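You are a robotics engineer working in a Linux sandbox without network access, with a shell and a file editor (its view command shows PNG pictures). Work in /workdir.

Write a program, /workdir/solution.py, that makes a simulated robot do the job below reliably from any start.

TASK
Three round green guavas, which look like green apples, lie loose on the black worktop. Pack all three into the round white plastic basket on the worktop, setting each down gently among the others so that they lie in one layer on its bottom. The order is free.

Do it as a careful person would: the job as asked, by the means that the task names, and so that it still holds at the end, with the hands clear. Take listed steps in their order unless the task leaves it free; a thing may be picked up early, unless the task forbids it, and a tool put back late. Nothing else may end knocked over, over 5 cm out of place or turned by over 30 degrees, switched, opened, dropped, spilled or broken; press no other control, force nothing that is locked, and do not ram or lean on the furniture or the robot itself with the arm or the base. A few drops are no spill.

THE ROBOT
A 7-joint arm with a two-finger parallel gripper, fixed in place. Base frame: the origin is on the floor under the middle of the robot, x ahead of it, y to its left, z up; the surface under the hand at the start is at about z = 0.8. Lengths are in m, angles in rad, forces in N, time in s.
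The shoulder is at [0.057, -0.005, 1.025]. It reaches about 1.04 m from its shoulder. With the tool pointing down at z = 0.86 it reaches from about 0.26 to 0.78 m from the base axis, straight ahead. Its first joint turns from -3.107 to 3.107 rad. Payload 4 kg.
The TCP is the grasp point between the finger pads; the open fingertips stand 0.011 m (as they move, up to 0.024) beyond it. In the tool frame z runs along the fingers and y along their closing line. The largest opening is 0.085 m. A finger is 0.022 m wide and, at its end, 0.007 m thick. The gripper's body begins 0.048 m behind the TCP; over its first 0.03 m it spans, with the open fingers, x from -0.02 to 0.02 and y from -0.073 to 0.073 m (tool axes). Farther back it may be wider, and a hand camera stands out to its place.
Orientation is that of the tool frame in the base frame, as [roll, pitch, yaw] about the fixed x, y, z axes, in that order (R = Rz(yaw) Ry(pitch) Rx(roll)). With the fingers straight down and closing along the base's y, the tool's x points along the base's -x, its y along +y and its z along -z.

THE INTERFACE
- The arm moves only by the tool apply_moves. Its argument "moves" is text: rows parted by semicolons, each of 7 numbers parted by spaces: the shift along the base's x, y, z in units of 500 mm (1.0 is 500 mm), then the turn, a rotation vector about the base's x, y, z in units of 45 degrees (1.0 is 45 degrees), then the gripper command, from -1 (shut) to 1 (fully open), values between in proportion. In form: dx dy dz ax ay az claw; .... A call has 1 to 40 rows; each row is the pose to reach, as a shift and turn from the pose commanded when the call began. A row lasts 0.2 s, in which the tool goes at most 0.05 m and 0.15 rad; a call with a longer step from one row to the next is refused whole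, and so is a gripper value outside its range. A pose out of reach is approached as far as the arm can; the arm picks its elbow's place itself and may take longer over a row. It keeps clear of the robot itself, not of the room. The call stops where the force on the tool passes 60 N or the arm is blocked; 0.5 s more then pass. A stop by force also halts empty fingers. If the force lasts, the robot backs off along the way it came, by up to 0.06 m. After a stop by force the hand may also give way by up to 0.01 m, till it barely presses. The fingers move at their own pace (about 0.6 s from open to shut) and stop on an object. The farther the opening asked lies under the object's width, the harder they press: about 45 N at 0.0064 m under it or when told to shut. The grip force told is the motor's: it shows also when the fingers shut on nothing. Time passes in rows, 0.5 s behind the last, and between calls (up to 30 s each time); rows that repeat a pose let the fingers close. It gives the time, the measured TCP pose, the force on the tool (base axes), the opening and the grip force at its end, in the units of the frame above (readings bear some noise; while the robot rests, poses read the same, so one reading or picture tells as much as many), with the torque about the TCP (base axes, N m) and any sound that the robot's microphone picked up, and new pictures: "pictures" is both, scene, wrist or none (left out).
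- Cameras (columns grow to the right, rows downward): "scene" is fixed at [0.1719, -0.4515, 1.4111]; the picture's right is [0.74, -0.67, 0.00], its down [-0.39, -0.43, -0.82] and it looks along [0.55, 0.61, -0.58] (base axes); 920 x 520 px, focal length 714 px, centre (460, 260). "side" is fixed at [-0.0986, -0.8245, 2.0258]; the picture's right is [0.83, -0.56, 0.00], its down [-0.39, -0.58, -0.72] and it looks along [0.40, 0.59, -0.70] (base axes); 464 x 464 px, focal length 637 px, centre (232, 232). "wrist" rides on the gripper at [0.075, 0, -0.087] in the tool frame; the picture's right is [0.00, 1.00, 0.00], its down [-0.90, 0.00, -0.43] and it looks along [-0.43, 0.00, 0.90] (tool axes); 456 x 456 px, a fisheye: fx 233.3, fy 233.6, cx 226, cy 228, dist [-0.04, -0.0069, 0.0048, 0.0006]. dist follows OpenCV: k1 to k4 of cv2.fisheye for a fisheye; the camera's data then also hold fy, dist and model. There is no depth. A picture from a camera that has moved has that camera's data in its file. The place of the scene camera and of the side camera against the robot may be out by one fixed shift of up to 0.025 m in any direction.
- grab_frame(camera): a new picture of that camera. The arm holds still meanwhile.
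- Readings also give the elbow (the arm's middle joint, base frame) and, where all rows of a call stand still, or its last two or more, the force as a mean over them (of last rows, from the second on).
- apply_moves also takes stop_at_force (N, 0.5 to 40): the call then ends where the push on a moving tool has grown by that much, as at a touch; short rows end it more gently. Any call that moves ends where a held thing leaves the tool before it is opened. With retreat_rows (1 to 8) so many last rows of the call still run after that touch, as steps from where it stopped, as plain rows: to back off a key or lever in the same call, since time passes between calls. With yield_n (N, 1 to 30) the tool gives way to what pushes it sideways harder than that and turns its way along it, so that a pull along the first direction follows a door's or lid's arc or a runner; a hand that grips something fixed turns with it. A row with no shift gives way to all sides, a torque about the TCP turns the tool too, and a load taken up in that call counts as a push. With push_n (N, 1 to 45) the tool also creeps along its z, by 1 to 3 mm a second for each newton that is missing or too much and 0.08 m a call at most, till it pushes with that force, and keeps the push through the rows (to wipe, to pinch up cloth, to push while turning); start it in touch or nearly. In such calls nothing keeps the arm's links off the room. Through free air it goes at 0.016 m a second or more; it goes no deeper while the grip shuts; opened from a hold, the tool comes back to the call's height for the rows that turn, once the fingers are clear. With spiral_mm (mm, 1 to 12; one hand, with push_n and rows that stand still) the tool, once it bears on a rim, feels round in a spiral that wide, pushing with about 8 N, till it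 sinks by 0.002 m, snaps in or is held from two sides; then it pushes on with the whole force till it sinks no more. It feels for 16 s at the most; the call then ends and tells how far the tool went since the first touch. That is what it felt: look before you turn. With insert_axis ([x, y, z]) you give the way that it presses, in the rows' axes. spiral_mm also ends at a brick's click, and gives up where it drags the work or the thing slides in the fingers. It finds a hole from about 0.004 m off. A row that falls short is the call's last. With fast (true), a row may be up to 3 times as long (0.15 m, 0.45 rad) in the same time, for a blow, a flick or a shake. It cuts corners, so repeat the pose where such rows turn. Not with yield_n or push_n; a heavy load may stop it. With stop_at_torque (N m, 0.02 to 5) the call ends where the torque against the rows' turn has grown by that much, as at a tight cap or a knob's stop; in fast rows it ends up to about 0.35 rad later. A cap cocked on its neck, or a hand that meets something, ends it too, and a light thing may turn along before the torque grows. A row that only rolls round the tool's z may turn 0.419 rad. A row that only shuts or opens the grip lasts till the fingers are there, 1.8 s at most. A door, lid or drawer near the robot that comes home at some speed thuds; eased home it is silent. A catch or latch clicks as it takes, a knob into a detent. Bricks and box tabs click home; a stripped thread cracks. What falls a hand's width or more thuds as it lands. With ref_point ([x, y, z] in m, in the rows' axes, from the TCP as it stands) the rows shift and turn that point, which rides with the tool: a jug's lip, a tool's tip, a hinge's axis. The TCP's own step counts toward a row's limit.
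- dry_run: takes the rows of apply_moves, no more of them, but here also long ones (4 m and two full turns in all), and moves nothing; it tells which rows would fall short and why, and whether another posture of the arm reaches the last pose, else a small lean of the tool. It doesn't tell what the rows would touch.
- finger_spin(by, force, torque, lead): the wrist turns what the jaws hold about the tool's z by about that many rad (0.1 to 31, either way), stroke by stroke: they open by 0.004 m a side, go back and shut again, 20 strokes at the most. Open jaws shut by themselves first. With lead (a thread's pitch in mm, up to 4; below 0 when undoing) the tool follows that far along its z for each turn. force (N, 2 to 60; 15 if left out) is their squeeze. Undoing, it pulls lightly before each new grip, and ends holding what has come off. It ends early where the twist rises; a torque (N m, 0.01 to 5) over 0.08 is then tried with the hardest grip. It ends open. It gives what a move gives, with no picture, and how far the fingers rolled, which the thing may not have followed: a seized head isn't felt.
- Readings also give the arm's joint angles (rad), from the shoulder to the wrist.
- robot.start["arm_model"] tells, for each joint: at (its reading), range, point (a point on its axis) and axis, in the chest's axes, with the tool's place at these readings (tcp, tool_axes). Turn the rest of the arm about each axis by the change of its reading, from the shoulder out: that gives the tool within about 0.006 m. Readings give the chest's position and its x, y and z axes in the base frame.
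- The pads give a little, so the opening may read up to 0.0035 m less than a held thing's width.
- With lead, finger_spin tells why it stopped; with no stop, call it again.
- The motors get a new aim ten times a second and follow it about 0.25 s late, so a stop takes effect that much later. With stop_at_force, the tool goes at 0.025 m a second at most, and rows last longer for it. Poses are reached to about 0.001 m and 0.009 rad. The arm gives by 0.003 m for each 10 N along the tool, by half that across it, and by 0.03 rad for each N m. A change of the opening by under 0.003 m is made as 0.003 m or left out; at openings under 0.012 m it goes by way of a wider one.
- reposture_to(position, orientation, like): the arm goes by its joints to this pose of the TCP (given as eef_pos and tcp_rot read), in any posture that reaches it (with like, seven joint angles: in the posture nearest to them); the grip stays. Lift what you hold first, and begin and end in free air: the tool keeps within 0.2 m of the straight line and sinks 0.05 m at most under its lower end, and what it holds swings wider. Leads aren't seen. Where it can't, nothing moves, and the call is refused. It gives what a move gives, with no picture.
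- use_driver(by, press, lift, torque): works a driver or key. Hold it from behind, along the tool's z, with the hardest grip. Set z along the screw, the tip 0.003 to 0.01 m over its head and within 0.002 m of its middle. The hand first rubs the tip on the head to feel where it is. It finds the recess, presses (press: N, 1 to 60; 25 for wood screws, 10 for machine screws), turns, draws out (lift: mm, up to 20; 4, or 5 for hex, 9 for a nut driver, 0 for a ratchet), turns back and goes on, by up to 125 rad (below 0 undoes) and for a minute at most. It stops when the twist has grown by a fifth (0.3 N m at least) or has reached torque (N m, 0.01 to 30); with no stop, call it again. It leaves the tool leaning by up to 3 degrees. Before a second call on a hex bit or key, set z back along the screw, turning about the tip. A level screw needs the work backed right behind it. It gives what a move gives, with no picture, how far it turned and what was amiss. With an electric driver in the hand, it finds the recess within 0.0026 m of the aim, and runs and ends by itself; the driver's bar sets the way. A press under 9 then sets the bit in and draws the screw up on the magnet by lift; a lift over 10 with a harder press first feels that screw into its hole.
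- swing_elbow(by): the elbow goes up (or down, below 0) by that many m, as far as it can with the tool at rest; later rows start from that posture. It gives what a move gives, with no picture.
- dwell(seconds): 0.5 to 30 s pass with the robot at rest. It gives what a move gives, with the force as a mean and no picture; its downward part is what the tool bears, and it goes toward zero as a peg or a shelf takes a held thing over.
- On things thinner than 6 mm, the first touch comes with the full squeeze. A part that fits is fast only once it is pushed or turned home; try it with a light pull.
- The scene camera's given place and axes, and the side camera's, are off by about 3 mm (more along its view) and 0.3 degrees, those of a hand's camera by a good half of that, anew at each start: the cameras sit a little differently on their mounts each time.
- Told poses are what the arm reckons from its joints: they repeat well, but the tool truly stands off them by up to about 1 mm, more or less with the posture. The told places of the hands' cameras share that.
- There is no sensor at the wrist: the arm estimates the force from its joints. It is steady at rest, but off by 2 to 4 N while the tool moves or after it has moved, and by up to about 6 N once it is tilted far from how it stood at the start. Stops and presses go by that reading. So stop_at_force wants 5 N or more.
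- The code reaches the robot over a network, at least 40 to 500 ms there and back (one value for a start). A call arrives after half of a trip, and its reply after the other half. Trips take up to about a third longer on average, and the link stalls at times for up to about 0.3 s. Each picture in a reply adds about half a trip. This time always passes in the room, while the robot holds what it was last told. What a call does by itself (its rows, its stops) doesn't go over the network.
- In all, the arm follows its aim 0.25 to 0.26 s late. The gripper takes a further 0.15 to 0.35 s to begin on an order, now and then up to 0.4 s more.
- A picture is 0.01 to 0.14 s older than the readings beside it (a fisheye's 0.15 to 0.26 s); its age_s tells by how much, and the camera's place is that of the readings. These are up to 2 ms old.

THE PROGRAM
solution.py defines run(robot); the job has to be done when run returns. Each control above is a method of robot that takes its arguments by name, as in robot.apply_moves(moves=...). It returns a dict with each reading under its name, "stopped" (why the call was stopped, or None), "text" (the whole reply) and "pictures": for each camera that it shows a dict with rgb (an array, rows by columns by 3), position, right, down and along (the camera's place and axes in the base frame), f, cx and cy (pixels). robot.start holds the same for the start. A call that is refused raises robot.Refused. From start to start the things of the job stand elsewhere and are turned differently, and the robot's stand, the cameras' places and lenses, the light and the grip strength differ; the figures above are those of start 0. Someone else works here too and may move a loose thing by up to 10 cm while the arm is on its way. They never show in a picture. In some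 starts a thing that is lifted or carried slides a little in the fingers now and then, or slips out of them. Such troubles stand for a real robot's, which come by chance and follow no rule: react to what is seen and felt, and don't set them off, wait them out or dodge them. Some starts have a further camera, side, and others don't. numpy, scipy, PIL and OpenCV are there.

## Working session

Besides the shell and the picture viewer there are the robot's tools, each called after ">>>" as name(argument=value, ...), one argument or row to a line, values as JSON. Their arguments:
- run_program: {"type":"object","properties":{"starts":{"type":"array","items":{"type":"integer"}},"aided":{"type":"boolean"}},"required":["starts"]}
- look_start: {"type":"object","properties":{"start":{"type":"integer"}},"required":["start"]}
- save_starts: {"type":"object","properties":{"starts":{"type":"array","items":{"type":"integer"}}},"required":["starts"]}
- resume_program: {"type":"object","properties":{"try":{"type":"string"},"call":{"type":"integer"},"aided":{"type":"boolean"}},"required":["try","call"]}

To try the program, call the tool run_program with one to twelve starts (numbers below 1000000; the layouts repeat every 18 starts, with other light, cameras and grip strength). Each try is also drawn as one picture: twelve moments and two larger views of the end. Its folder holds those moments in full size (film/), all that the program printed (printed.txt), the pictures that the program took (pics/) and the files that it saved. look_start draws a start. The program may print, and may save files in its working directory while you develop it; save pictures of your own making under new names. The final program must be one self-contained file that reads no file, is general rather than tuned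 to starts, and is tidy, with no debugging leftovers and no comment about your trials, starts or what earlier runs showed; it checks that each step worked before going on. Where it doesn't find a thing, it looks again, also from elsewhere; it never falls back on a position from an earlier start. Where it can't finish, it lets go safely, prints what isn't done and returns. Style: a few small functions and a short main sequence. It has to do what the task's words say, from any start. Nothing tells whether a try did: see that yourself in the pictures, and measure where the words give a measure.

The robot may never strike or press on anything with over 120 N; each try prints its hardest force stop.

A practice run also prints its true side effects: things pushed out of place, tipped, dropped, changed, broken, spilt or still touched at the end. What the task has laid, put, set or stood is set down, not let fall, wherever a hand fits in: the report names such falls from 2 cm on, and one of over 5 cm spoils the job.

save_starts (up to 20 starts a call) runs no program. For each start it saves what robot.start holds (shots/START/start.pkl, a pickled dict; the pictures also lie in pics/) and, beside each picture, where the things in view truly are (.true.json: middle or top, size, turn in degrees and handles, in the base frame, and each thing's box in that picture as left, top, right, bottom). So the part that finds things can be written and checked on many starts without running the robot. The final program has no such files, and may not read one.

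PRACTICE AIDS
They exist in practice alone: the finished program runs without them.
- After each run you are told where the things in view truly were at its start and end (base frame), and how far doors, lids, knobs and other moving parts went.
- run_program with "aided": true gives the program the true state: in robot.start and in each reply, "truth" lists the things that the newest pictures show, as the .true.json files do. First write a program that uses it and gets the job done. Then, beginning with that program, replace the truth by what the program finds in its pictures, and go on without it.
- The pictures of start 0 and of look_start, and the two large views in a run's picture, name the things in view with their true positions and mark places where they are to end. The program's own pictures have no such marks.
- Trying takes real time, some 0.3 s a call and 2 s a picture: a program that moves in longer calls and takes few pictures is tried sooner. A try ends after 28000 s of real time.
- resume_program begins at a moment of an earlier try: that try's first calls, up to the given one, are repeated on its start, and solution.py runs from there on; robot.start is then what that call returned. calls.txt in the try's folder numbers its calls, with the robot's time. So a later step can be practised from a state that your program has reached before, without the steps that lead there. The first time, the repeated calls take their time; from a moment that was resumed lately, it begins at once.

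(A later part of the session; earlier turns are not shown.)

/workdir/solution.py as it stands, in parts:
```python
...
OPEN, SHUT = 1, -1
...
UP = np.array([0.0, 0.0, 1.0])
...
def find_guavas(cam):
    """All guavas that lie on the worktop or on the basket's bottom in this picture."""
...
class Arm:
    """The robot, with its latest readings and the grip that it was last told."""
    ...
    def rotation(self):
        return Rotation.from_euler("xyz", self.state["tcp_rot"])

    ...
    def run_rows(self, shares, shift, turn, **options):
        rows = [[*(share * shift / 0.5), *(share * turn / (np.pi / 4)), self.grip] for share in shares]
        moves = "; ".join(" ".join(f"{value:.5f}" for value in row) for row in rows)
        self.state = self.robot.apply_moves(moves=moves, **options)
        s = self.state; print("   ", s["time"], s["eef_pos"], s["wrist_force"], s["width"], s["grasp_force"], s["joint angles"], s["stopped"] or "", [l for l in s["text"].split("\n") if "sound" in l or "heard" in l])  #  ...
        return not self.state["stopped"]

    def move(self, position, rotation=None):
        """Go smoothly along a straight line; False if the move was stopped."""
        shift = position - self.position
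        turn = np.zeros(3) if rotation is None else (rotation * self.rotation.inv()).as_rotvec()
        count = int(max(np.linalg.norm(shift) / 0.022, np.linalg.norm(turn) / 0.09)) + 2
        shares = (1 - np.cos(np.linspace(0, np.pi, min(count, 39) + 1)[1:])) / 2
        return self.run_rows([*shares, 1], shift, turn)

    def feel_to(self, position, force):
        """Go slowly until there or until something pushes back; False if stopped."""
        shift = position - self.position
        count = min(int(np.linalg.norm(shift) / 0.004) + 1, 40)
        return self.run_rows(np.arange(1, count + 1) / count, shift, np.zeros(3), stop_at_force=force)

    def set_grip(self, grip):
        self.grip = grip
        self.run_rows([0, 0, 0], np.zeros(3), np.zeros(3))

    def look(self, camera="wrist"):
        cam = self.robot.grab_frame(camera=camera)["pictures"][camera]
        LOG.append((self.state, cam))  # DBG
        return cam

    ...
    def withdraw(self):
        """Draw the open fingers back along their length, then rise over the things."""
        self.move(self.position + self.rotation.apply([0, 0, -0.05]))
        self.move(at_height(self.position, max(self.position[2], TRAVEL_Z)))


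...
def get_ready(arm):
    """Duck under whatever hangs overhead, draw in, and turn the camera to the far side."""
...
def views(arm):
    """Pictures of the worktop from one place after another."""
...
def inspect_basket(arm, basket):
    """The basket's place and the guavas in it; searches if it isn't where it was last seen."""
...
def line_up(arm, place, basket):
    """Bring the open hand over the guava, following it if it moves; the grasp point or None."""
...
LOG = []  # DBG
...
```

```bash
cd /workdir; cut -c1-230 runs/005_start0/printed.txt | head -90; echo ......; cut -c1-230 runs/005_start7/printed.txt | head -75
```

```text
    1.8 [0.5429, 0.0116, 0.9398] [0.2, -0.6, 2.6] 0.0853 0.1 [-0.487, 0.665, -0.866, 1.518, 0.525, 1.204, 2.676]  []
    4.7 [0.3805, -0.0597, 0.9402] [0.6, 0.0, 1.5] 0.0853 0.1 [-0.972, 0.318, -0.979, 2.016, 0.323, 0.967, 2.768]  []
    16.8 [0.5207, -0.0392, 0.9704] [-1.6, -0.5, 2.1] 0.0853 0.1 [-0.756, 0.278, -0.819, 2.016, 0.497, 0.527, -0.466]  []
  basket [0.8397 0.0707 0.86  ] 0.6
    20.9 [0.769, 0.0637, 0.9542] [0.2, -0.4, 2.5] 0.0853 0.1 [-0.236, 0.834, -0.7, 1.168, 0.703, 0.89, -0.422]  []
  basket [0.8421 0.0711 0.86  ] 0.85
INSIDE []
    24.9 [0.5204, -0.0395, 0.9706] [2.7, 1.1, -0.1] 0.0853 0.0 [-0.766, 0.279, -0.827, 2.014, 0.489, 0.527, -0.449]  []
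  loose [array([ 0.6635, -0.1745,  0.836 ]), array([ 0.6311, -0.0056,  0.836 ]), array([0.4635, 0.2049, 0.836 ])]
    27.4 [0.5705, -0.0054, 0.9249] [0.3, -0.5, 1.0] 0.0853 0.0 [-0.443, 0.71, -0.768, 1.44, 0.508, 1.197, -0.405]  []
  guava [ 0.6318 -0.0055  0.836 ] 0.07392934280266078
    29.4 [0.6319, -0.0056, 0.9081] [-2.1, 0.4, 3.4] 0.0853 0.1 [-0.333, 0.833, -0.672, 1.211, 0.506, 1.26, -0.51]  []
  again [ 0.6336 -0.0045  0.836 ] 0.07350651897804929 0.0009355600761759703
    30.9 [0.6327, -0.0061, 0.8996] [0.7, -1.3, 2.9] 0.0853 0.1 [-0.332, 0.841, -0.667, 1.223, 0.511, 1.241, -0.513]  []
    35.0 [0.6327, -0.0056, 0.8338] [0.4, 0.0, 2.0] 0.0853 0.1 [-0.328, 0.92, -0.641, 1.3, 0.565, 1.1, -0.559]  []
    37.6 [0.6325, -0.0051, 0.8342] [0.2, -1.6, 3.1] 0.0392 35.4 [-0.33, 0.92, -0.642, 1.299, 0.56, 1.103, -0.555]  []
    39.6 [0.6322, -0.0056, 0.8339] [-0.9, -0.4, 2.2] 0.0853 0.4 [-0.33, 0.918, -0.639, 1.304, 0.562, 1.098, -0.559]  []
    41.3 [0.632, -0.0057, 0.8844] [-0.6, -0.9, -0.5] 0.0853 0.1 [-0.332, 0.855, -0.656, 1.25, 0.517, 1.201, -0.522]  []
    42.8 [0.6324, -0.0052, 0.9245] [-1.0, 0.0, -0.9] 0.0853 0.1 [-0.337, 0.82, -0.689, 1.185, 0.504, 1.3, -0.506]  []
    45.5 [0.7725, 0.0644, 0.9552] [0.7, -1.8, 0.1] 0.0853 0.0 [-0.23, 0.845, -0.703, 1.141, 0.7, 0.908, -0.408]  []
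  basket [0.8421 0.0706 0.86  ] 0.8333333333333334
INSIDE []
    49.5 [0.5198, -0.0399, 0.9697] [1.4, -0.1, 3.1] 0.0853 0.0 [-0.787, 0.288, -0.852, 2.014, 0.503, 0.532, -0.463]  []
  loose [array([ 0.6637, -0.1746,  0.836 ]), array([ 0.6165, -0.0465,  0.836 ]), array([0.4637, 0.2051, 0.836 ])]
    51.8 [0.5565, -0.0414, 0.9254] [-0.8, 0.5, 2.0] 0.0853 0.0 [-0.515, 0.677, -0.745, 1.487, 0.483, 1.171, -0.4]  []
  guava [ 0.6241 -0.0531  0.836 ] 0.07349155321428757
    55.6 [0.6242, -0.0532, 0.9085] [-0.8, -0.1, 2.2] 0.0853 0.0 [-0.33, 0.773, -0.466, 1.237, 0.344, 1.21, -1.281]  []
  again [ 0.629  -0.0635  0.836 ] 0.07833210502355592 0.0031517826087603673
    57.1 [0.6239, -0.0596, 0.8991] [-2.7, 1.2, 4.1] 0.0853 0.1 [-0.34, 0.784, -0.461, 1.251, 0.347, 1.187, -1.272]  []
    61.2 [0.6242, -0.0592, 0.8342] [0.8, -0.7, 2.4] 0.0853 0.2 [-0.325, 0.855, -0.421, 1.328, 0.368, 1.037, -1.295]  []
    62.9 [0.6237, -0.0595, 0.8339] [0.4, 0.9, 1.1] 0.0572 27.0 [-0.328, 0.853, -0.421, 1.333, 0.367, 1.03, -1.293] stopped in row 3: the held thing left the tool; the commanded pose is now the measured one []
    64.4 [0.6237, -0.0593, 0.8593] [0.6, -0.5, -1.6] 0.0436 41.3 [-0.33, 0.822, -0.428, 1.307, 0.347, 1.086, -1.278]  []
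    66.5 [0.6239, -0.0593, 0.8592] [-0.5, -0.8, 0.6] 0.0853 0.1 [-0.328, 0.822, -0.426, 1.307, 0.347, 1.084, -1.278]  ['heard: thud, thud']
    68.2 [0.6236, -0.0596, 0.9097] [-0.7, -0.7, -0.6] 0.0853 0.1 [-0.328, 0.763, -0.433, 1.241, 0.316, 1.199, -1.25]  []
    69.4 [0.6237, -0.0596, 0.9243] [-1.3, -1.1, -0.3] 0.0853 0.0 [-0.326, 0.75, -0.433, 1.216, 0.307, 1.237, -1.241]  []
    73.5 [0.7723, 0.065, 0.9555] [-1.0, 1.3, 0.8] 0.0853 0.0 [-0.22, 0.836, -0.681, 1.147, 0.688, 0.897, -0.408]  []
  basket [0.8426 0.0708 0.86  ] 0.7833333333333333
INSIDE []
    77.5 [0.52, -0.0409, 0.9694] [1.6, 1.1, 2.7] 0.0853 0.0 [-0.75, 0.276, -0.803, 2.016, 0.473, 0.522, -0.442]  []
    81.5 [0.3899, 0.2099, 0.9406] [0.0, -1.3, 0.6] 0.0853 0.1 [-0.304, 0.3, -1.056, 2.112, 0.522, 0.632, -0.515]  []
    86.8 [0.4499, -0.2197, 0.9492] [-1.0, 1.2, 1.2] 0.0853 0.2 [-1.08, 0.335, -0.716, 1.941, 0.386, 0.677, -0.356]  []
  loose [array([ 0.6637, -0.1747,  0.836 ]), array([0.4638, 0.2051, 0.836 ])]
    90.0 [0.6065, -0.158, 0.9249] [-0.9, 0.3, 2.6] 0.0853 0.0 [-0.6, 0.801, -0.66, 1.206, 0.48, 1.281, -0.323]  []
  guava [ 0.6632 -0.1766  0.836 ] 0.0763117595665205
    92.1 [0.6629, -0.177, 0.9099] [-1.9, -0.2, 0.8] 0.0853 0.0 [-0.489, 0.939, -0.539, 0.915, 0.435, 1.384, -0.569]  []
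  again [ 0.6612 -0.1746  0.836 ] 0.07791701055308844 -0.0011612790820544894
    93.7 [0.6625, -0.1742, 0.8984] [1.1, 0.3, 3.6] 0.0853 0.2 [-0.489, 0.944, -0.534, 0.942, 0.436, 1.354, -0.578]  []
    97.7 [0.6635, -0.1742, 0.8342] [-0.1, 1.4, 4.4] 0.0853 0.0 [-0.499, 1.012, -0.532, 1.025, 0.476, 1.218, -0.613]  []
    100.3 [0.6638, -0.1743, 0.8358] [1.0, 0.6, 6.2] 0.0508 25.5 [-0.497, 1.009, -0.531, 1.023, 0.475, 1.22, -0.613]  []
    101.8 [0.6631, -0.1744, 0.859] [0.5, 0.8, -3.1] 0.0428 31.9 [-0.497, 0.984, -0.536, 0.997, 0.457, 1.267, -0.597]  []
    103.8 [0.6636, -0.1743, 0.8598] [0.8, 0.8, 0.0] 0.0853 1.1 [-0.497, 0.983, -0.536, 0.997, 0.457, 1.267, -0.595]  []
    105.5 [0.664, -0.1749, 0.9088] [-1.3, 0.4, -0.6] 0.0853 0.1 [-0.487, 0.939, -0.536, 0.918, 0.429, 1.379, -0.569]  []
    106.8 [0.6633, -0.1749, 0.9258] [0.4, 0.1, 1.0] 0.0853 0.0 [-0.482, 0.925, -0.536, 0.888, 0.422, 1.419, -0.559]  []
    110.5 [0.7732, 0.0642, 0.9548] [-1.1, -0.9, 0.9] 0.0853 0.0 [-0.213, 0.836, -0.663, 1.141, 0.67, 0.894, -0.401]  []
  basket [0.8422 0.0709 0.86  ] 0.7833333333333333
INSIDE []
    114.5 [0.5202, -0.0402, 0.97] [1.5, 0.8, 2.5] 0.0853 0.1 [-0.768, 0.278, -0.82, 2.018, 0.476, 0.518, -0.436]  []
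    118.5 [0.3896, 0.2102, 0.9395] [0.7, 0.3, 2.4] 0.0853 0.1 [-0.276, 0.293, -1.025, 2.11, 0.51, 0.632, -0.504]  []
    123.8 [0.4504, -0.2204, 0.9508] [-2.2, 0.5, 2.3] 0.0853 0.1 [-1.077, 0.33, -0.707, 1.937, 0.372, 0.677, -0.342]  []
  loose [array([ 0.6806, -0.138 ,  0.836 ]), array([0.4641, 0.2049, 0.836 ])]
    127.5 [0.6217, -0.1241, 0.9245] [-0.2, -0.9, 2.9] 0.0853 0.1 [-0.527, 0.819, -0.654, 1.169, 0.478, 1.3, -0.309]  []
  guava [ 0.6957 -0.1494  0.836 ] 0.07004990141865858
    130.4 [0.6962, -0.149, 0.9088] [-0.9, 1.3, 3.8] 0.0853 0.1 [-0.379, 1.002, -0.466, 0.752, 0.391, 1.454, -0.866]  []
    133.3 [0.6472, -0.1436, 0.9251] [-0.3, 0.4, 3.2] 0.0853 0.0 [-0.504, 0.878, -0.634, 1.035, 0.489, 1.358, -0.279]  []
  guava [ 0.7013 -0.1519  0.836 ] 0.06963274973117717
    137.1 [0.7016, -0.1515, 0.909] [-1.2, -0.5, 2.6] 0.0853 0.1 [-0.447, 1.079, -0.787, 0.702, 0.674, 1.536, 0.789]  []
    140.7 [0.7724, 0.0647, 0.9546] [-0.6, 1.6, 1.3] 0.0853 0.0 [-0.206, 0.827, -0.639, 1.147, 0.641, 0.883, -0.384]  []
  basket [0.8413 0.071  0.86  ] 0.7166666666666667
INSIDE []
    144.7 [0.5197, -0.0406, 0.9707] [1.1, 1.6, 1.1] 0.0853 0.0 [-0.726, 0.264, -0.768, 2.018, 0.443, 0.517, -0.412]  []
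    148.7 [0.3904, 0.21, 0.9399] [0.5, -0.8, 1.1] 0.0853 0.1 [-0.274, 0.286, -1.012, 2.114, 0.496, 0.62, -0.487]  []
    154.1 [0.4501, -0.2205, 0.95] [0.2, 3.8, 1.4] 0.0853 0.1 [-1.04, 0.326, -0.661, 1.932, 0.351, 0.682, -0.321]  []
  loose [array([ 0.6803, -0.139 ,  0.836 ]), array([0.4639, 0.2046, 0.836 ])]
    157.6 [0.6215, -0.1249, 0.9246] [-1.7, -0.9, 0.3] 0.0853 0.1 [-0.518, 0.808, -0.627, 1.176, 0.457, 1.288, -0.302]  []
  guava [ 0.6955 -0.1492  0.836 ] 0.06989479114614283
    160.6 [0.6958, -0.1492, 0.9093] [-0.9, -0.1, 0.8] 0.0853 0.1 [-0.374, 0.993, -0.445, 0.763, 0.374, 1.445, -0.857]  []
    163.5 [0.647, -0.1437, 0.9255] [1.4, -0.7, -1.1] 0.0853 0.1 [-0.501, 0.873, -0.62, 1.037, 0.475, 1.353, -0.278]  []
  guava [ 0.7014 -0.1519  0.836 ] 0.06966571955872758
    167.2 [0.7017, -0.151, 0.9087] [-2.4, 0.6, 2.9] 0.0853 0.0 [-0.442, 1.07, -0.749, 0.707, 0.639, 1.522, 0.801]  []
    170.8 [0.7712, 0.0641, 0.9548] [0.6, 0.9, 2.0] 0.0853 0.0 [-0.199, 0.822, -0.621, 1.147, 0.625, 0.883, -0.377]  []
  basket [0.8421 0.0712 0.86  ] 0.85
INSIDE []
    174.8 [0.5201, -0.04, 0.9699] [1.7, 2.1, 2.3] 0.0853 0.0 [-0.696, 0.258, -0.73, 2.018, 0.414, 0.508, -0.391]  []
    178.7 [0.39, 0.2103, 0.9395] [-0.2, -1.2, 2.1] 0.0853 0.0 [-0.251, 0.276, -0.984, 2.117, 0.48, 0.613, -0.469]  []
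    184.0 [0.45, -0.2198, 0.9505] [-0.4, 1.5, 1.0] 0.0853 0.1 [-1.005, 0.314, -0.616, 1.936, 0.321, 0.675, -0.302]  []
  loose [array([ 0.6939, -0.1538,  0.836 ]), array([0.4634, 0.2055, 0.836 ])]
    187.7 [0.6362, -0.1397, 0.9251] [-1.1, -0.7, 1.9] 0.0853 0.0 [-0.497, 0.834, -0.574, 1.096, 0.429, 1.314, -0.264]  []
  guava [ 0.7    -0.1515  0.836 ] 0.0701552948999904
    191.5 [0.6996, -0.1515, 0.9089] [-0.9, -0.7, 3.0] 0.0853 0.0 [-0.445, 1.059, -0.737, 0.728, 0.628, 1.508, 0.794]  []
    195.1 [0.7729, 0.0649, 0.9552] [-0.6, -1.5, 2.7] 0.0853 0.0 [-0.188, 0.82, -0.602, 1.14, 0.602, 0.88, -0.36]  []
......
    2.0 [0.3715, 0.0579, 0.9392] [0.0, -1.1, 1.1] 0.0852 0.0 [-1.95, -0.545, -1.627, 2.039, -0.604, 1.147, -2.55]  []
    4.4 [0.3804, -0.0601, 0.941] [-1.5, -0.9, 0.4] 0.0852 0.0 [-2.342, -0.567, -1.635, 2.009, -0.62, 1.171, -2.543]  []
    14.3 [0.5201, -0.04, 0.9704] [-1.0, -2.0, -1.6] 0.0852 0.1 [-0.756, 0.276, -0.813, 2.014, 0.482, 0.529, -0.445]  []
  basket [0.7338 0.0351 0.86  ] 0.8166666666666667
    17.4 [0.6633, 0.0311, 0.9544] [-1.1, -2.1, -0.7] 0.0852 0.0 [-0.394, 0.604, -0.705, 1.595, 0.667, 0.693, -0.524]  []
  basket [0.7358 0.0351 0.86  ] 0.8
INSIDE []
    20.7 [0.5207, -0.0398, 0.9703] [-0.9, -1.8, -2.0] 0.0852 0.0 [-0.771, 0.278, -0.829, 2.021, 0.494, 0.517, -0.454]  []
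  loose [array([ 0.5251, -0.178 ,  0.836 ]), array([ 0.584 , -0.0918,  0.836 ]), array([0.302 , 0.1731, 0.836 ])]
    23.4 [0.5243, -0.0818, 0.9248] [-0.8, 1.1, 0.2] 0.0852 0.0 [-0.642, 0.618, -0.75, 1.59, 0.456, 1.114, -0.398]  []
  guava [ 0.583  -0.0914  0.836 ] 0.07677372681498285
    28.1 [0.5831, -0.0916, 0.9087] [-0.5, 0.4, 0.2] 0.0852 0.0 [-0.387, 0.677, -0.367, 1.391, 0.246, 1.122, -1.581]  []
  again [ 0.5829 -0.0914  0.836 ] 0.07865604517529412 0.0011992193269779738
    29.9 [0.5818, -0.0913, 0.8995] [-0.6, -0.4, 0.5] 0.0852 0.0 [-0.386, 0.686, -0.361, 1.41, 0.248, 1.096, -1.585]  []
    34.0 [0.5812, -0.0912, 0.8333] [-1.0, -1.5, -0.8] 0.0852 0.1 [-0.365, 0.768, -0.321, 1.487, 0.269, 0.935, -1.602]  []
    36.6 [0.5822, -0.0914, 0.8365] [-2.3, -0.5, 5.0] 0.0636 21.4 [-0.365, 0.764, -0.321, 1.484, 0.267, 0.941, -1.6]  []
    38.7 [0.5819, -0.0912, 0.8585] [-0.8, -0.3, -2.2] 0.0596 22.3 [-0.379, 0.735, -0.349, 1.464, 0.272, 0.991, -1.606]  []
    43.0 [0.5849, -0.089, 0.9253] [-0.4, -0.7, -2.7] 0.0596 22.6 [-0.614, 0.62, -0.716, 1.593, 0.536, 0.92, -0.435]  []
    45.4 [0.6064, 0.0289, 0.9556] [-2.2, -0.8, -2.4] 0.0596 22.4 [-0.469, 0.485, -0.74, 1.796, 0.663, 0.597, -0.564]  []
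  basket [0.735  0.0352 0.86  ] 0.75
  slot [ 0.0227  0.0445 -0.02  ] tilt 0.3 spin 59.99999999999999 room 0.011728024432696302 []
    49.6 [0.7578, 0.0793, 0.9242] [-1.8, -0.7, -2.7] 0.0596 21.3 [-0.236, 0.998, -0.937, 1.007, 0.881, 1.169, 0.6]  []
  basket [0.7342 0.0365 0.86  ] 0.55
    51.5 [0.7576, 0.0791, 0.883] [-1.2, -0.9, -2.3] 0.0596 22.2 [-0.241, 1.033, -0.902, 1.072, 0.906, 1.08, 0.564]  []
    54.7 [0.7574, 0.0797, 0.8448] [-1.5, -2.1, -0.9] 0.0596 22.4 [-0.237, 1.072, -0.864, 1.114, 0.929, 1.004, 0.532] stopped in row 12: the force on the tool changed by as much as was asked; the commanded pose now lies on the row'
    56.1 [0.7579, 0.0798, 0.8447] [-1.4, -2.0, 0.9] 0.0596 21.9 [-0.239, 1.068, -0.86, 1.119, 0.927, 0.993, 0.531] stopped in row 3: the force on the tool changed by as much as was asked; the commanded pose now lies on the row's l
    57.8 [0.7579, 0.0793, 0.844] [-1.0, -0.3, -0.8] 0.0592 21.8 [-0.237, 1.068, -0.855, 1.119, 0.922, 0.993, 0.534] stopped in row 5: the force on the tool changed by as much as was asked; the commanded pose now lies on the row's 
    59.5 [0.7582, 0.0791, 0.8442] [0.3, -0.4, -0.7] 0.0852 0.1 [-0.237, 1.068, -0.855, 1.119, 0.922, 0.991, 0.532]  []
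    61.2 [0.7426, 0.078, 0.8912] [-1.3, -2.0, -0.8] 0.0852 0.1 [-0.258, 0.984, -0.881, 1.141, 0.873, 1.049, 0.548]  []
    62.8 [0.7429, 0.0782, 0.9254] [-1.7, -1.5, -0.6] 0.0852 0.1 [-0.253, 0.949, -0.897, 1.089, 0.838, 1.117, 0.586]  []
    66.5 [0.6645, 0.0318, 0.9554] [-0.7, -0.8, -1.3] 0.0852 0.1 [-0.396, 0.607, -0.716, 1.59, 0.681, 0.702, -0.529]  []
  basket [0.7355 0.0354 0.86  ] 0.8
INSIDE [array([ 0.039 ,  0.0518, -0.024 ])]
    69.7 [0.5203, -0.0409, 0.9693] [-0.2, -1.2, -0.7] 0.0852 0.0 [-0.794, 0.288, -0.85, 2.016, 0.489, 0.524, -0.447]  []
  loose [array([ 0.5251, -0.1782,  0.836 ]), array([0.3024, 0.1736, 0.836 ])]
    72.7 [0.4696, -0.1563, 0.9253] [-0.3, -1.1, 0.6] 0.0852 0.0 [-0.846, 0.541, -0.726, 1.702, 0.41, 1.059, -0.384]  []
  guava [ 0.5237 -0.1781  0.836 ] 0.07454905760994698
    74.8 [0.5235, -0.1786, 0.9088] [-1.6, -0.2, 0.6] 0.0852 0.1 [-0.792, 0.688, -0.717, 1.517, 0.478, 1.122, -0.213]  []
  again [ 0.5247 -0.1773  0.836 ] 0.07451701503998762 0.0010421572119894834
    76.5 [0.5245, -0.1788, 0.8989] [-1.0, -0.1, -0.1] 0.0852 0.1 [-0.785, 0.7, -0.707, 1.527, 0.487, 1.1, -0.22]  []
    80.7 [0.5235, -0.1787, 0.8342] [-1.7, -0.3, -0.6] 0.0852 0.0 [-0.763, 0.787, -0.658, 1.606, 0.559, 0.949, -0.279]  []
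    82.4 [0.5238, -0.1787, 0.8356] [-2.2, -1.3, 2.8] 0.0636 22.6 [-0.759, 0.782, -0.656, 1.607, 0.56, 0.949, -0.284]  []
    83.9 [0.5238, -0.1783, 0.8594] [-0.7, -0.9, -2.9] 0.0632 21.6 [-0.768, 0.747, -0.674, 1.585, 0.531, 1.0, -0.26]  []
    86.3 [0.5979, -0.103, 0.9251] [-1.7, -1.4, -2.6] 0.0632 21.5 [-0.62, 0.646, -0.707, 1.545, 0.536, 0.934, -0.417]  []
    88.8 [0.6059, 0.0284, 0.9548] [-1.2, -1.4, -2.7] 0.0632 21.7 [-0.463, 0.485, -0.731, 1.794, 0.658, 0.6, -0.569]  []
  basket [0.7352 0.0351 0.86  ] 0.7333333333333333
  slot [ 0.0202 -0.0457 -0.02  ] tilt 0.3 spin -70.0 room 0.011929363292771441 [array([ 0.0375,  0.0513, -0.024 ])]
    93.4 [0.7552, -0.0111, 0.9245] [0.1, -0.1, -2.9] 0.0632 21.6 [-0.195, 0.846, -0.403, 1.061, 0.379, 0.993, -1.435]  []
  basket [0.7345 0.0345 0.86  ] 0.6
    95.4 [0.7552, -0.011, 0.8832] [-0.4, -0.7, -2.3] 0.0632 21.5 [-0.19, 0.883, -0.379, 1.124, 0.389, 0.895, -1.452]  []
    98.7 [0.7553, -0.0106, 0.8424] [-0.3, -0.3, -1.7] 0.0632 21.9 [-0.18, 0.927, -0.349, 1.166, 0.396, 0.806, -1.466] stopped in row 13: the force on the tool changed by as much as was asked; the commanded pose now lies on the row
    100.6 [0.7553, -0.0105, 0.8429] [-0.2, -0.3, 0.6] 0.0852 0.2 [-0.18, 0.925, -0.349, 1.168, 0.396, 0.806, -1.466]  []
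    102.4 [0.7399, -0.0104, 0.8904] [-1.5, -2.3, -0.3] 0.0852 0.1 [-0.19, 0.838, -0.363, 1.189, 0.367, 0.873, -1.45]  []
    103.9 [0.7404, -0.01, 0.9251] [-0.5, -2.3, -1.2] 0.0852 0.1 [-0.19, 0.805, -0.37, 1.134, 0.344, 0.955, -1.428]  []
    108.0 [0.6656, 0.0309, 0.9544] [0.0, -2.2, -0.5] 0.0852 0.1 [-0.377, 0.599, -0.677, 1.595, 0.651, 0.679, -0.517]  []
  basket [0.7357 0.0353 0.86  ] 0.8166666666666667
INSIDE [array([ 0.029 , -0.0451, -0.024 ]), array([ 0.0386,  0.0513, -0.024 ])]
    111.3 [0.5199, -0.04, 0.9703] [0.2, -1.7, -1.9] 0.0852 0.1 [-0.754, 0.276, -0.806, 2.012, 0.464, 0.527, -0.422]  []
  loose [array([0.3023, 0.172 , 0.836 ])]
    115.8 [0.2537, 0.1375, 0.9245] [-0.9, -1.5, 0.2] 0.0852 0.1 [-0.606, 0.136, -1.297, 2.271, 0.175, 0.843, -0.194]  []
  guava [0.3082 0.1689 0.836 ] 0.07801257716989116
    117.9 [0.308, 0.1692, 0.9097] [-1.5, -1.4, 1.7] 0.0852 0.0 [-0.267, 0.372, -1.096, 2.142, 0.443, 0.874, -0.325]  []
  again [0.3085 0.1703 0.836 ] 0.07680035079317818 -0.0007715905516447741
    119.7 [0.3071, 0.1695, 0.8987] [0.0, -0.9, -0.6] 0.0852 0.1 [-0.232, 0.389, -1.066, 2.162, 0.473, 0.841, -0.358]  []
    123.8 [0.3076, 0.1708, 0.834] [-0.4, -1.5, 0.5] 0.0852 0.0 [-0.049, 0.527, -0.878, 2.255, 0.702, 0.654, -0.576]  []
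    126.0 [0.3077, 0.1703, 0.8364] [-1.5, -2.8, 8.2] 0.062 21.5 [-0.058, 0.522, -0.885, 2.251, 0.691, 0.661, -0.565]  []
    128.1 [0.3077, 0.1701, 0.8589] [-1.0, -0.9, -2.2] 0.0584 23.0 [-0.133, 0.476, -0.963, 2.224, 0.606, 0.723, -0.475]  []
    131.6 [0.5498, 0.094, 0.925] [-0.6, -1.1, -2.7] 0.058 21.4 [-0.319, 0.56, -0.764, 1.714, 0.541, 0.866, -0.469]  []
    134.3 [0.6065, 0.0292, 0.9551] [-1.2, -1.4, -3.4] 0.0568 23.7 [-0.433, 0.478, -0.696, 1.784, 0.632, 0.607, -0.548]  []
  basket [0.7355 0.0355 0.86  ] 0.7333333333333333
  slot [-0.0489  0.0104 -0.02  ] tilt 0.3 spin -10.0 room 0.016219382531841266 [array([ 0.0286, -0.0442, -0.024 ]), array([ 0.0369,  0.051 , -0.024 ])]
    136.7 [0.6857, 0.0463, 0.9246] [-0.8, -1.2, -2.2] 0.0568 23.6 [-0.284, 0.744, -0.656, 1.375, 0.593, 0.89, -0.581]  []
  basket [0.7355 0.0349 0.86  ] 0.75
    138.7 [0.6866, 0.0458, 0.8831] [-0.9, -1.4, -2.1] 0.0564 22.2 [-0.267, 0.787, -0.611, 1.428, 0.627, 0.792, -0.616]  []
    141.8 [0.686, 0.0459, 0.8462] [0.6, -1.5, -1.1] 0.0564 22.3 [-0.244, 0.827, -0.562, 1.468, 0.656, 0.705, -0.651] stopped in row 12: the force on the tool changed by as much as was asked; the commanded pose now lies on the row'
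```

View /workdir/runs/005_start0/film.png

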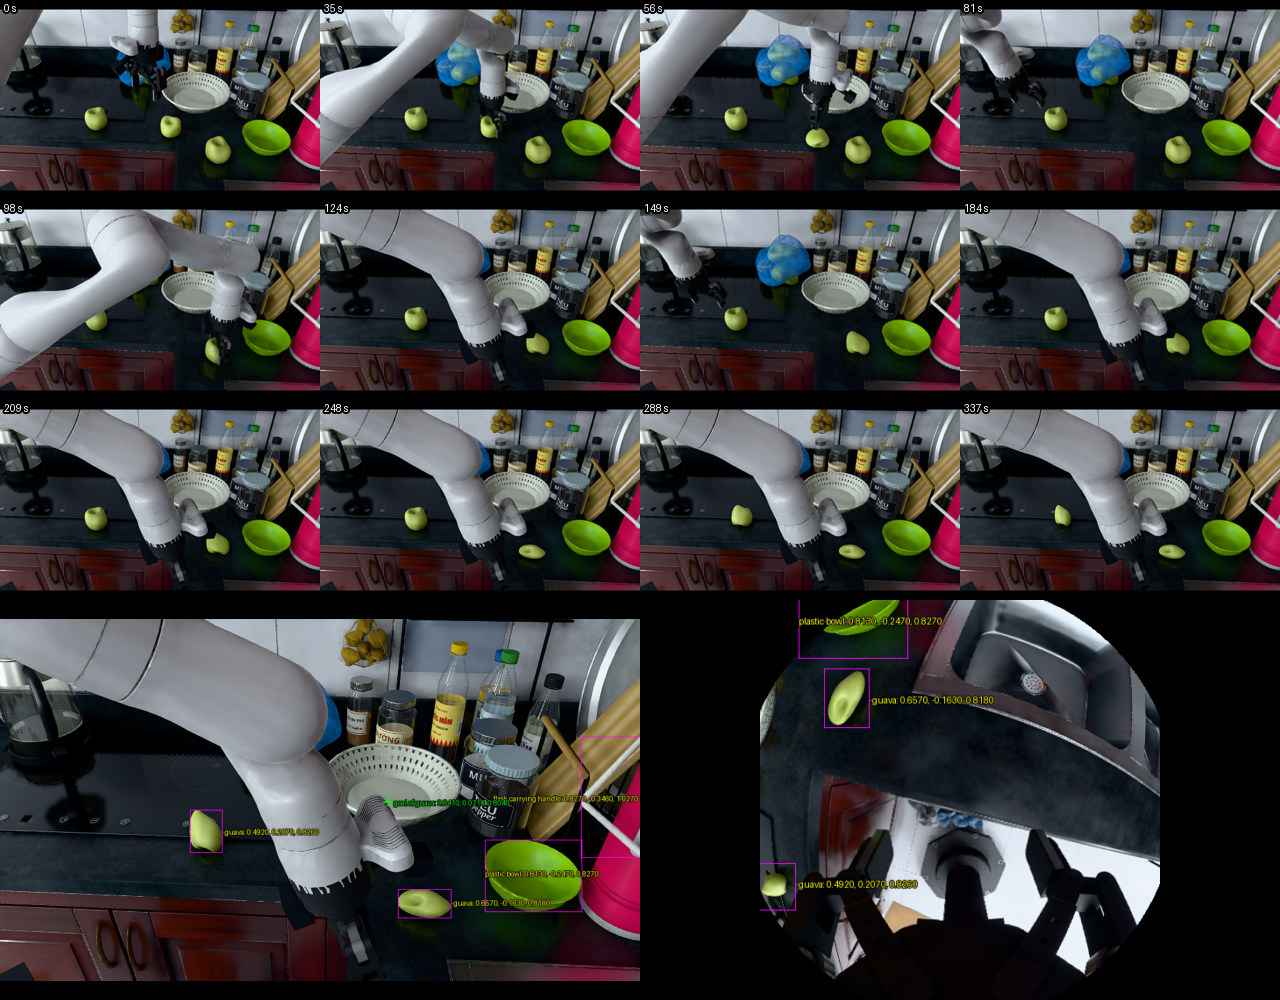

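```bash
cd /workdir; cp solution.py v1.py; cat >> solution.py <<'E'


def run(robot):
    np.set_printoptions(precision=4, suppress=True)
    arm = Arm(robot)
    get_ready(arm)
    basket, inside = inspect_basket(arm, None)
    places = [g.centre for g in find_guavas(next(views(arm)))]
    for place, limit in zip(places, (2, 7, 14)):
        point = line_up(arm, place, basket)
        arm.move(point + arm.rotation.apply([0, 0, -0.065]))
        arm.feel_to(point, force=6)
        for w in np.arange(0.081, 0.06, -0.0031):
            print("ask", round(w, 4))
            arm.set_grip(w / 0.0425 - 1)
            if arm.state["grasp_force"] > limit:
                break
        arm.look()
        arm.move(arm.position + 0.012 * UP)
        r = robot.dwell(seconds=3); print("dwell", r["wrist_force"], r["width"], r["grasp_force"], [t for t in r.get("truth", []) if t["name"] == "guava"])
        arm.look()
        arm.move(point)
        arm.set_grip(OPEN)
        arm.withdraw()
        line_up(arm, place, basket)
    import pickle; pickle.dump(LOG, open("log.pkl", "wb"))
E
sed -i 's/s\["wrist_force"\], s\["width"\], s\["grasp_force"\], s\["joint angles"\], s\["stopped"\] or ""/s["wrist_force"], s["width"], s["grasp_force"], (s["stopped"] or "")[:60]/' solution.py v1.py
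```

```text
(no output)
```

>>> run_program(
  starts=[0,7],
  aided=true,
)

```text
start 0: the program ran to its end; ended at 138 s after 82 calls; force stops 0; side effects: guava broken; picture: runs/006_start0/film.png
truly, at the start (base frame, m): guava middle [0.663, -0.178, 0.835], turned -71.0 degrees; guava basket top [0.841, 0.071, 0.804], turned -135.0 degrees; guava middle [0.632, -0.006, 0.833], turned -124.0 degrees; guava middle [0.464, 0.199, 0.835], turned -84.0 degrees; second ring key middle [0.491, 0.272, 0.806], slid to -0.0 (shut 0.0, open 0.002); plastic basket middle [0.841, 0.071, 0.83], turned -135.0 degrees; bag of dried onions middle [0.587, 0.124, 1.46], turned -135.0 degrees; pepper jar lid middle [0.936, -0.118, 0.944], turned -100.0 degrees; plastic bowl middle [0.813, -0.247, 0.827], turned -135.0 degrees; hob plus key middle [0.407, 0.357, 0.806], slid to -0.0 (shut 0.0, open 0.002); bag of greens middle [0.795, 0.345, 0.893]; pepper jar middle [0.936, -0.118, 0.874], turned -100.0 degrees
truly, at the end (base frame, m): guava middle [0.664, -0.177, 0.835], turned -71.0 degrees; guava basket top [0.841, 0.071, 0.804], turned -135.0 degrees; guava middle [0.63, -0.009, 0.833], turned -125.0 degrees; guava middle [0.465, 0.2, 0.835], turned -84.0 degrees; second ring key middle [0.491, 0.272, 0.806], slid to -0.0 (shut 0.0, open 0.002); hob plus key middle [0.407, 0.357, 0.806], slid to -0.0 (shut 0.0, open 0.002); hob power key middle [0.364, 0.4, 0.806], slid to -0.0 (shut 0.0, open 0.002); hob minus key middle [0.322, 0.442, 0.806], slid to -0.0 (shut 0.0, open 0.002); bag of greens middle [0.795, 0.345, 0.893]; plastic basket middle [0.841, 0.071, 0.83], turned -135.0 degrees; first ring key middle [0.237, 0.527, 0.806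], slid to -0.0 (shut 0.0, open 0.002); kettle switch middle [0.391, 0.638, 0.844], turned to 0.0 degrees (shut 0.0, open 14.0)
truly, parts that move: second ring key slides from 0 (shut) to 2 (open) mm: -0 at the start, -0 to -0 on the way, -0 at the end; hob plus key slides from 0 (shut) to 2 (open) mm: -0 at the start, -0 to -0 on the way, -0 at the end; hob power key slides from 0 (shut) to 2 (open) mm: -0 at the start, -0 to -0 on the way, -0 at the end; flask carrying handle turns from -130 (shut) to 0 (open) degrees: 0 at the start, 0 to 0 on the way, 0 at the end; hob minus key slides from 0 (shut) to 2 (open) mm: -0 at the start, -0 to -0 on the way, -0 at the end; first ring key slides from 0 (shut) to 2 (open) mm: -0 at the start, -0 to -0 on the way, -0 at the end; kettle switch turns from 0 (shut) to 14 (open) degrees: 0 at the start, 0 to 0 on the way, 0 at the end
]
    88.9 [0.633, -0.0056, 0.8848] [-0.4, -0.8, 0.4] 0.0848 0.2  []
    90.3 [0.6323, -0.006, 0.9251] [1.0, -0.1, -1.4] 0.0848 0.0  []
    92.0 [0.5708, -0.0048, 0.9242] [0.0, 1.4, 0.8] 0.0848 0.0  []
  guava [ 0.63   -0.0087  0.836 ] 0.07279983993988316
    94.0 [0.6304, -0.0089, 0.9087] [-0.3, 0.4, 2.9] 0.0848 0.1  []
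  again [ 0.6313 -0.0079  0.836 ] 0.07226306562586346 0.001676133704766894
    98.2 [0.4097, 0.1785, 0.9258] [0.2, -1.3, 3.7] 0.0848 0.0  []
  guava [0.4656 0.1998 0.836 ] 0.0757026591723392
    102.3 [0.466, 0.1996, 0.9086] [-1.8, 0.0, 2.6] 0.0848 0.0  []
  again [0.4625 0.2026 0.836 ] 0.07873273613307014 0.00023173246134311487
    104.0 [0.4635, 0.2008, 0.8989] [0.9, -0.2, 2.0] 0.0848 0.1  []
    108.1 [0.4636, 0.2003, 0.8333] [-1.3, -0.2, 2.7] 0.0848 0.1  []
ask 0.081
    109.3 [0.4638, 0.2007, 0.8336] [-1.3, 0.0, 2.7] 0.0808 0.0  []
ask 0.0779
    110.6 [0.4638, 0.2007, 0.8336] [-1.2, -0.1, 2.6] 0.078 0.0  []
ask 0.0748
    111.9 [0.4638, 0.2007, 0.8336] [-0.7, -0.1, 2.4] 0.0748 0.1  []
ask 0.0717
    113.2 [0.4636, 0.2005, 0.8338] [-1.0, -0.4, 2.6] 0.0721 1.3  []
ask 0.0686
    115.0 [0.4637, 0.2007, 0.8334] [0.9, -0.5, 3.3] 0.0692 0.0 stopped in row 3: the held thing left the tool; the commande []
ask 0.0655
    117.1 [0.4637, 0.2006, 0.8328] [-0.5, 1.0, 2.3] 0.0736 3.0 stopped in row 3: the held thing left the tool; the commande []
ask 0.0624
    118.3 [0.4638, 0.2007, 0.8334] [0.3, 0.9, 3.5] 0.0636 7.5  []
    119.9 [0.4637, 0.2007, 0.8453] [1.5, -1.0, -1.6] 0.0633 6.9  []
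dwell [1.4, -1.1, -1.6] 0.0633 7.3 [{'name': 'guava', 'centre': [0.664, -0.177, 0.835], 'size': [0.078, 0.076, 0.074], 'yaw': -71.0, 'tilt': 5, 'foot_top_z': [0.794, 0.877]}, {'name': 'guava', 'centre': [0.63, -0.009, 0.833], 'size': [0.074, 0.072, 0.07], 'yaw': -125.0, 'tilt': 19, 'foot_top_z': [0.782, 0.883]}, {'name': 'guava', 'centre': [0.464, 0.2, 0.846], 'size': [0.078, 0.076, 0.074], 'yaw': -84.0, 'tilt': 6, 'foot_top_z': [0.805, 0.888]}]
    125.0 [0.4635, 0.2013, 0.8338] [-0.4, -0.6, -0.4] 0.0633 7.4  []
    126.7 [0.4636, 0.2013, 0.834] [-0.6, -1.4, 1.9] 0.0848 0.0  []
    128.4 [0.464, 0.2013, 0.8843] [0.8, -0.6, 0.1] 0.0848 0.2  []
    129.9 [0.4642, 0.2007, 0.9247] [0.1, 0.0, 0.9] 0.0848 0.0  []
    133.8 [0.4094, 0.1778, 0.9248] [1.1, 0.3, 2.2] 0.0848 0.0  []
  guava [0.4659 0.2016 0.836 ] 0.07035004677515871
    138.0 [0.4663, 0.2018, 0.9092] [-0.8, -0.4, 2.2] 0.0848 0.1  []
  again [0.4636 0.2029 0.836 ] 0.07250028345084886 -0.0006279540363223202

start 7: the program ran to its end; ended at 140 s after 80 calls; force stops 0; side effects: none; picture: runs/006_start7/film.png
truly, at the start (base frame, m): guava middle [0.582, -0.09, 0.835], turned 142.0 degrees; guava basket top [0.735, 0.035, 0.804], turned -135.0 degrees; guava middle [0.523, -0.178, 0.833], turned 70.0 degrees; guava middle [0.308, 0.168, 0.835], turned -98.0 degrees; second ring key middle [0.385, 0.237, 0.806], slid to -0.0 (shut 0.0, open 0.002); bag of dried onions middle [0.481, 0.088, 1.46], turned -135.0 degrees; hob plus key middle [0.3, 0.322, 0.806], slid to -0.0 (shut 0.0, open 0.002); hob power key middle [0.258, 0.364, 0.806], slid to -0.0 (shut 0.0, open 0.002); plastic basket middle [0.735, 0.035, 0.83], turned -135.0 degrees; bag of greens middle [0.689, 0.31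, 0.893]
truly, at the end (base frame, m): guava middle [0.583, -0.089, 0.835], turned 142.0 degrees; guava basket top [0.735, 0.035, 0.804], turned -135.0 degrees; guava middle [0.524, -0.175, 0.833], turned 63.0 degrees; guava middle [0.305, 0.168, 0.835], turned -99.0 degrees; second ring key middle [0.385, 0.237, 0.806], slid to -0.0 (shut 0.0, open 0.002); hob plus key middle [0.3, 0.322, 0.806], slid to -0.0 (shut 0.0, open 0.002); hob power key middle [0.258, 0.364, 0.806], slid to -0.0 (shut 0.0, open 0.002); hob minus key middle [0.216, 0.407, 0.806], slid to -0.0 (shut 0.0, open 0.002); first ring key middle [0.131, 0.491, 0.806], slid to -0.0 (shut 0.0, open 0.002); bag of greens middle [0.689, 0.31, 0.893]; kettle switch middle [0.285, 0.603, 0.844], turned to 0.0 degrees (shut 0.0, open 14.0)
truly, parts that move: second ring key slides from 0 (shut) to 2 (open) mm: -0 at the start, -0 to -0 on the way, -0 at the end; hob plus key slides from 0 (shut) to 2 (open) mm: -0 at the start, -0 to -0 on the way, -0 at the end; hob power key slides from 0 (shut) to 2 (open) mm: -0 at the start, -0 to -0 on the way, -0 at the end; hob minus key slides from 0 (shut) to 2 (open) mm: -0 at the start, -0 to -0 on the way, -0 at the end; flask carrying handle turns from -130 (shut) to 0 (open) degrees: 0 at the start, 0 to 0 on the way, 0 at the end; first ring key slides from 0 (shut) to 2 (open) mm: -0 at the start, -0 to -0 on the way, -0 at the end; kettle switch turns from 0 (shut) to 14 (open) degrees: 0 at the start, 0 to 0 on the way, 0 at the end
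.8339] [-1.2, -0.6, -0.3] 0.066 0.5  []
    91.6 [0.5242, -0.1783, 0.8348] [-1.3, 0.1, 0.2] 0.0852 0.1  []
    93.4 [0.524, -0.1775, 0.8847] [-0.4, -0.7, -0.7] 0.0852 0.0  []
    94.9 [0.524, -0.1779, 0.9249] [-1.4, -1.9, -0.5] 0.0852 0.1  []
    96.9 [0.4689, -0.1568, 0.9252] [-0.3, -0.9, -0.2] 0.0852 0.1  []
  guava [ 0.5252 -0.1761  0.836 ] 0.07368234662299054
    99.0 [0.5259, -0.1761, 0.9088] [-0.9, -0.2, 0.3] 0.0852 0.0  []
  again [ 0.5262 -0.1752  0.836 ] 0.07355884575090857 0.0019682595228908417
    104.4 [0.252, 0.1391, 0.9249] [-0.3, -1.3, -0.3] 0.0852 0.1  []
  guava [0.3079 0.169  0.836 ] 0.07749238590892232
    106.5 [0.3082, 0.1693, 0.9089] [-0.8, -1.0, 1.4] 0.0852 0.0  []
  again [0.3076 0.1699 0.836 ] 0.07763966375426076 -9.31506583530528e-05
    108.2 [0.3082, 0.1685, 0.8986] [0.3, -1.2, 0.6] 0.0852 0.1  []
    112.4 [0.3078, 0.1699, 0.8344] [0.2, -0.2, 0.2] 0.0852 0.1  []
ask 0.081
    113.7 [0.3078, 0.1698, 0.8344] [0.3, -0.2, 0.2] 0.0808 0.0  []
ask 0.0779
    115.0 [0.3078, 0.1698, 0.8344] [0.3, -0.2, 0.2] 0.078 0.1  []
ask 0.0748
    116.4 [0.3078, 0.1698, 0.8345] [0.3, -0.5, 0.1] 0.0752 0.2  []
ask 0.0717
    117.7 [0.3078, 0.1697, 0.8348] [-0.1, -0.2, 0.7] 0.072 3.6  []
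ask 0.0686
    119.5 [0.3078, 0.1696, 0.8354] [-0.3, -0.2, 1.2] 0.0704 6.2  []
ask 0.0655
    121.2 [0.3078, 0.1696, 0.8358] [-0.3, -0.6, 3.7] 0.0688 11.5  []
ask 0.0624
    123.3 [0.3078, 0.1699, 0.8365] [-0.6, -0.8, 6.1] 0.0664 13.1  []
    125.0 [0.308, 0.17, 0.847] [0.1, -0.6, -2.1] 0.066 12.1  []
dwell [0.0, -0.6, -2.1] 0.066 12.7 [{'name': 'guava', 'centre': [0.583, -0.089, 0.835], 'size': [0.078, 0.076, 0.074], 'yaw': 142.0, 'tilt': 5, 'foot_top_z': [0.794, 0.877]}, {'name': 'guava', 'centre': [0.524, -0.175, 0.833], 'size': [0.074, 0.072, 0.07], 'yaw': 63.0, 'tilt': 10, 'foot_top_z': [0.789, 0.877]}, {'name': 'guava', 'centre': [0.306, 0.169, 0.845], 'size': [0.078, 0.076, 0.074], 'yaw': -99.0, 'tilt': 5, 'foot_top_z': [0.805, 0.886]}]
    130.4 [0.307, 0.169, 0.836] [-1.1, -2.6, 6.3] 0.066 13.0  []
    132.4 [0.3071, 0.169, 0.8361] [0.1, -0.9, -0.7] 0.0852 0.1  []
    134.1 [0.3074, 0.1691, 0.8836] [-1.2, 0.3, -1.0] 0.0852 0.0  []
    135.7 [0.3078, 0.1695, 0.9246] [-1.6, -1.7, -1.1] 0.0852 0.1  []
    137.4 [0.2533, 0.1384, 0.9254] [-0.6, -0.5, 0.4] 0.0852 0.0  []
  guava [0.3057 0.1693 0.836 ] 0.07550459732081474
    139.5 [0.3055, 0.1693, 0.9091] [-1.1, -1.6, -0.7] 0.0852 0.1  []
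  again [0.3052 0.1701 0.836 ] 0.07480664944889703 -0.00032931906047491133
```

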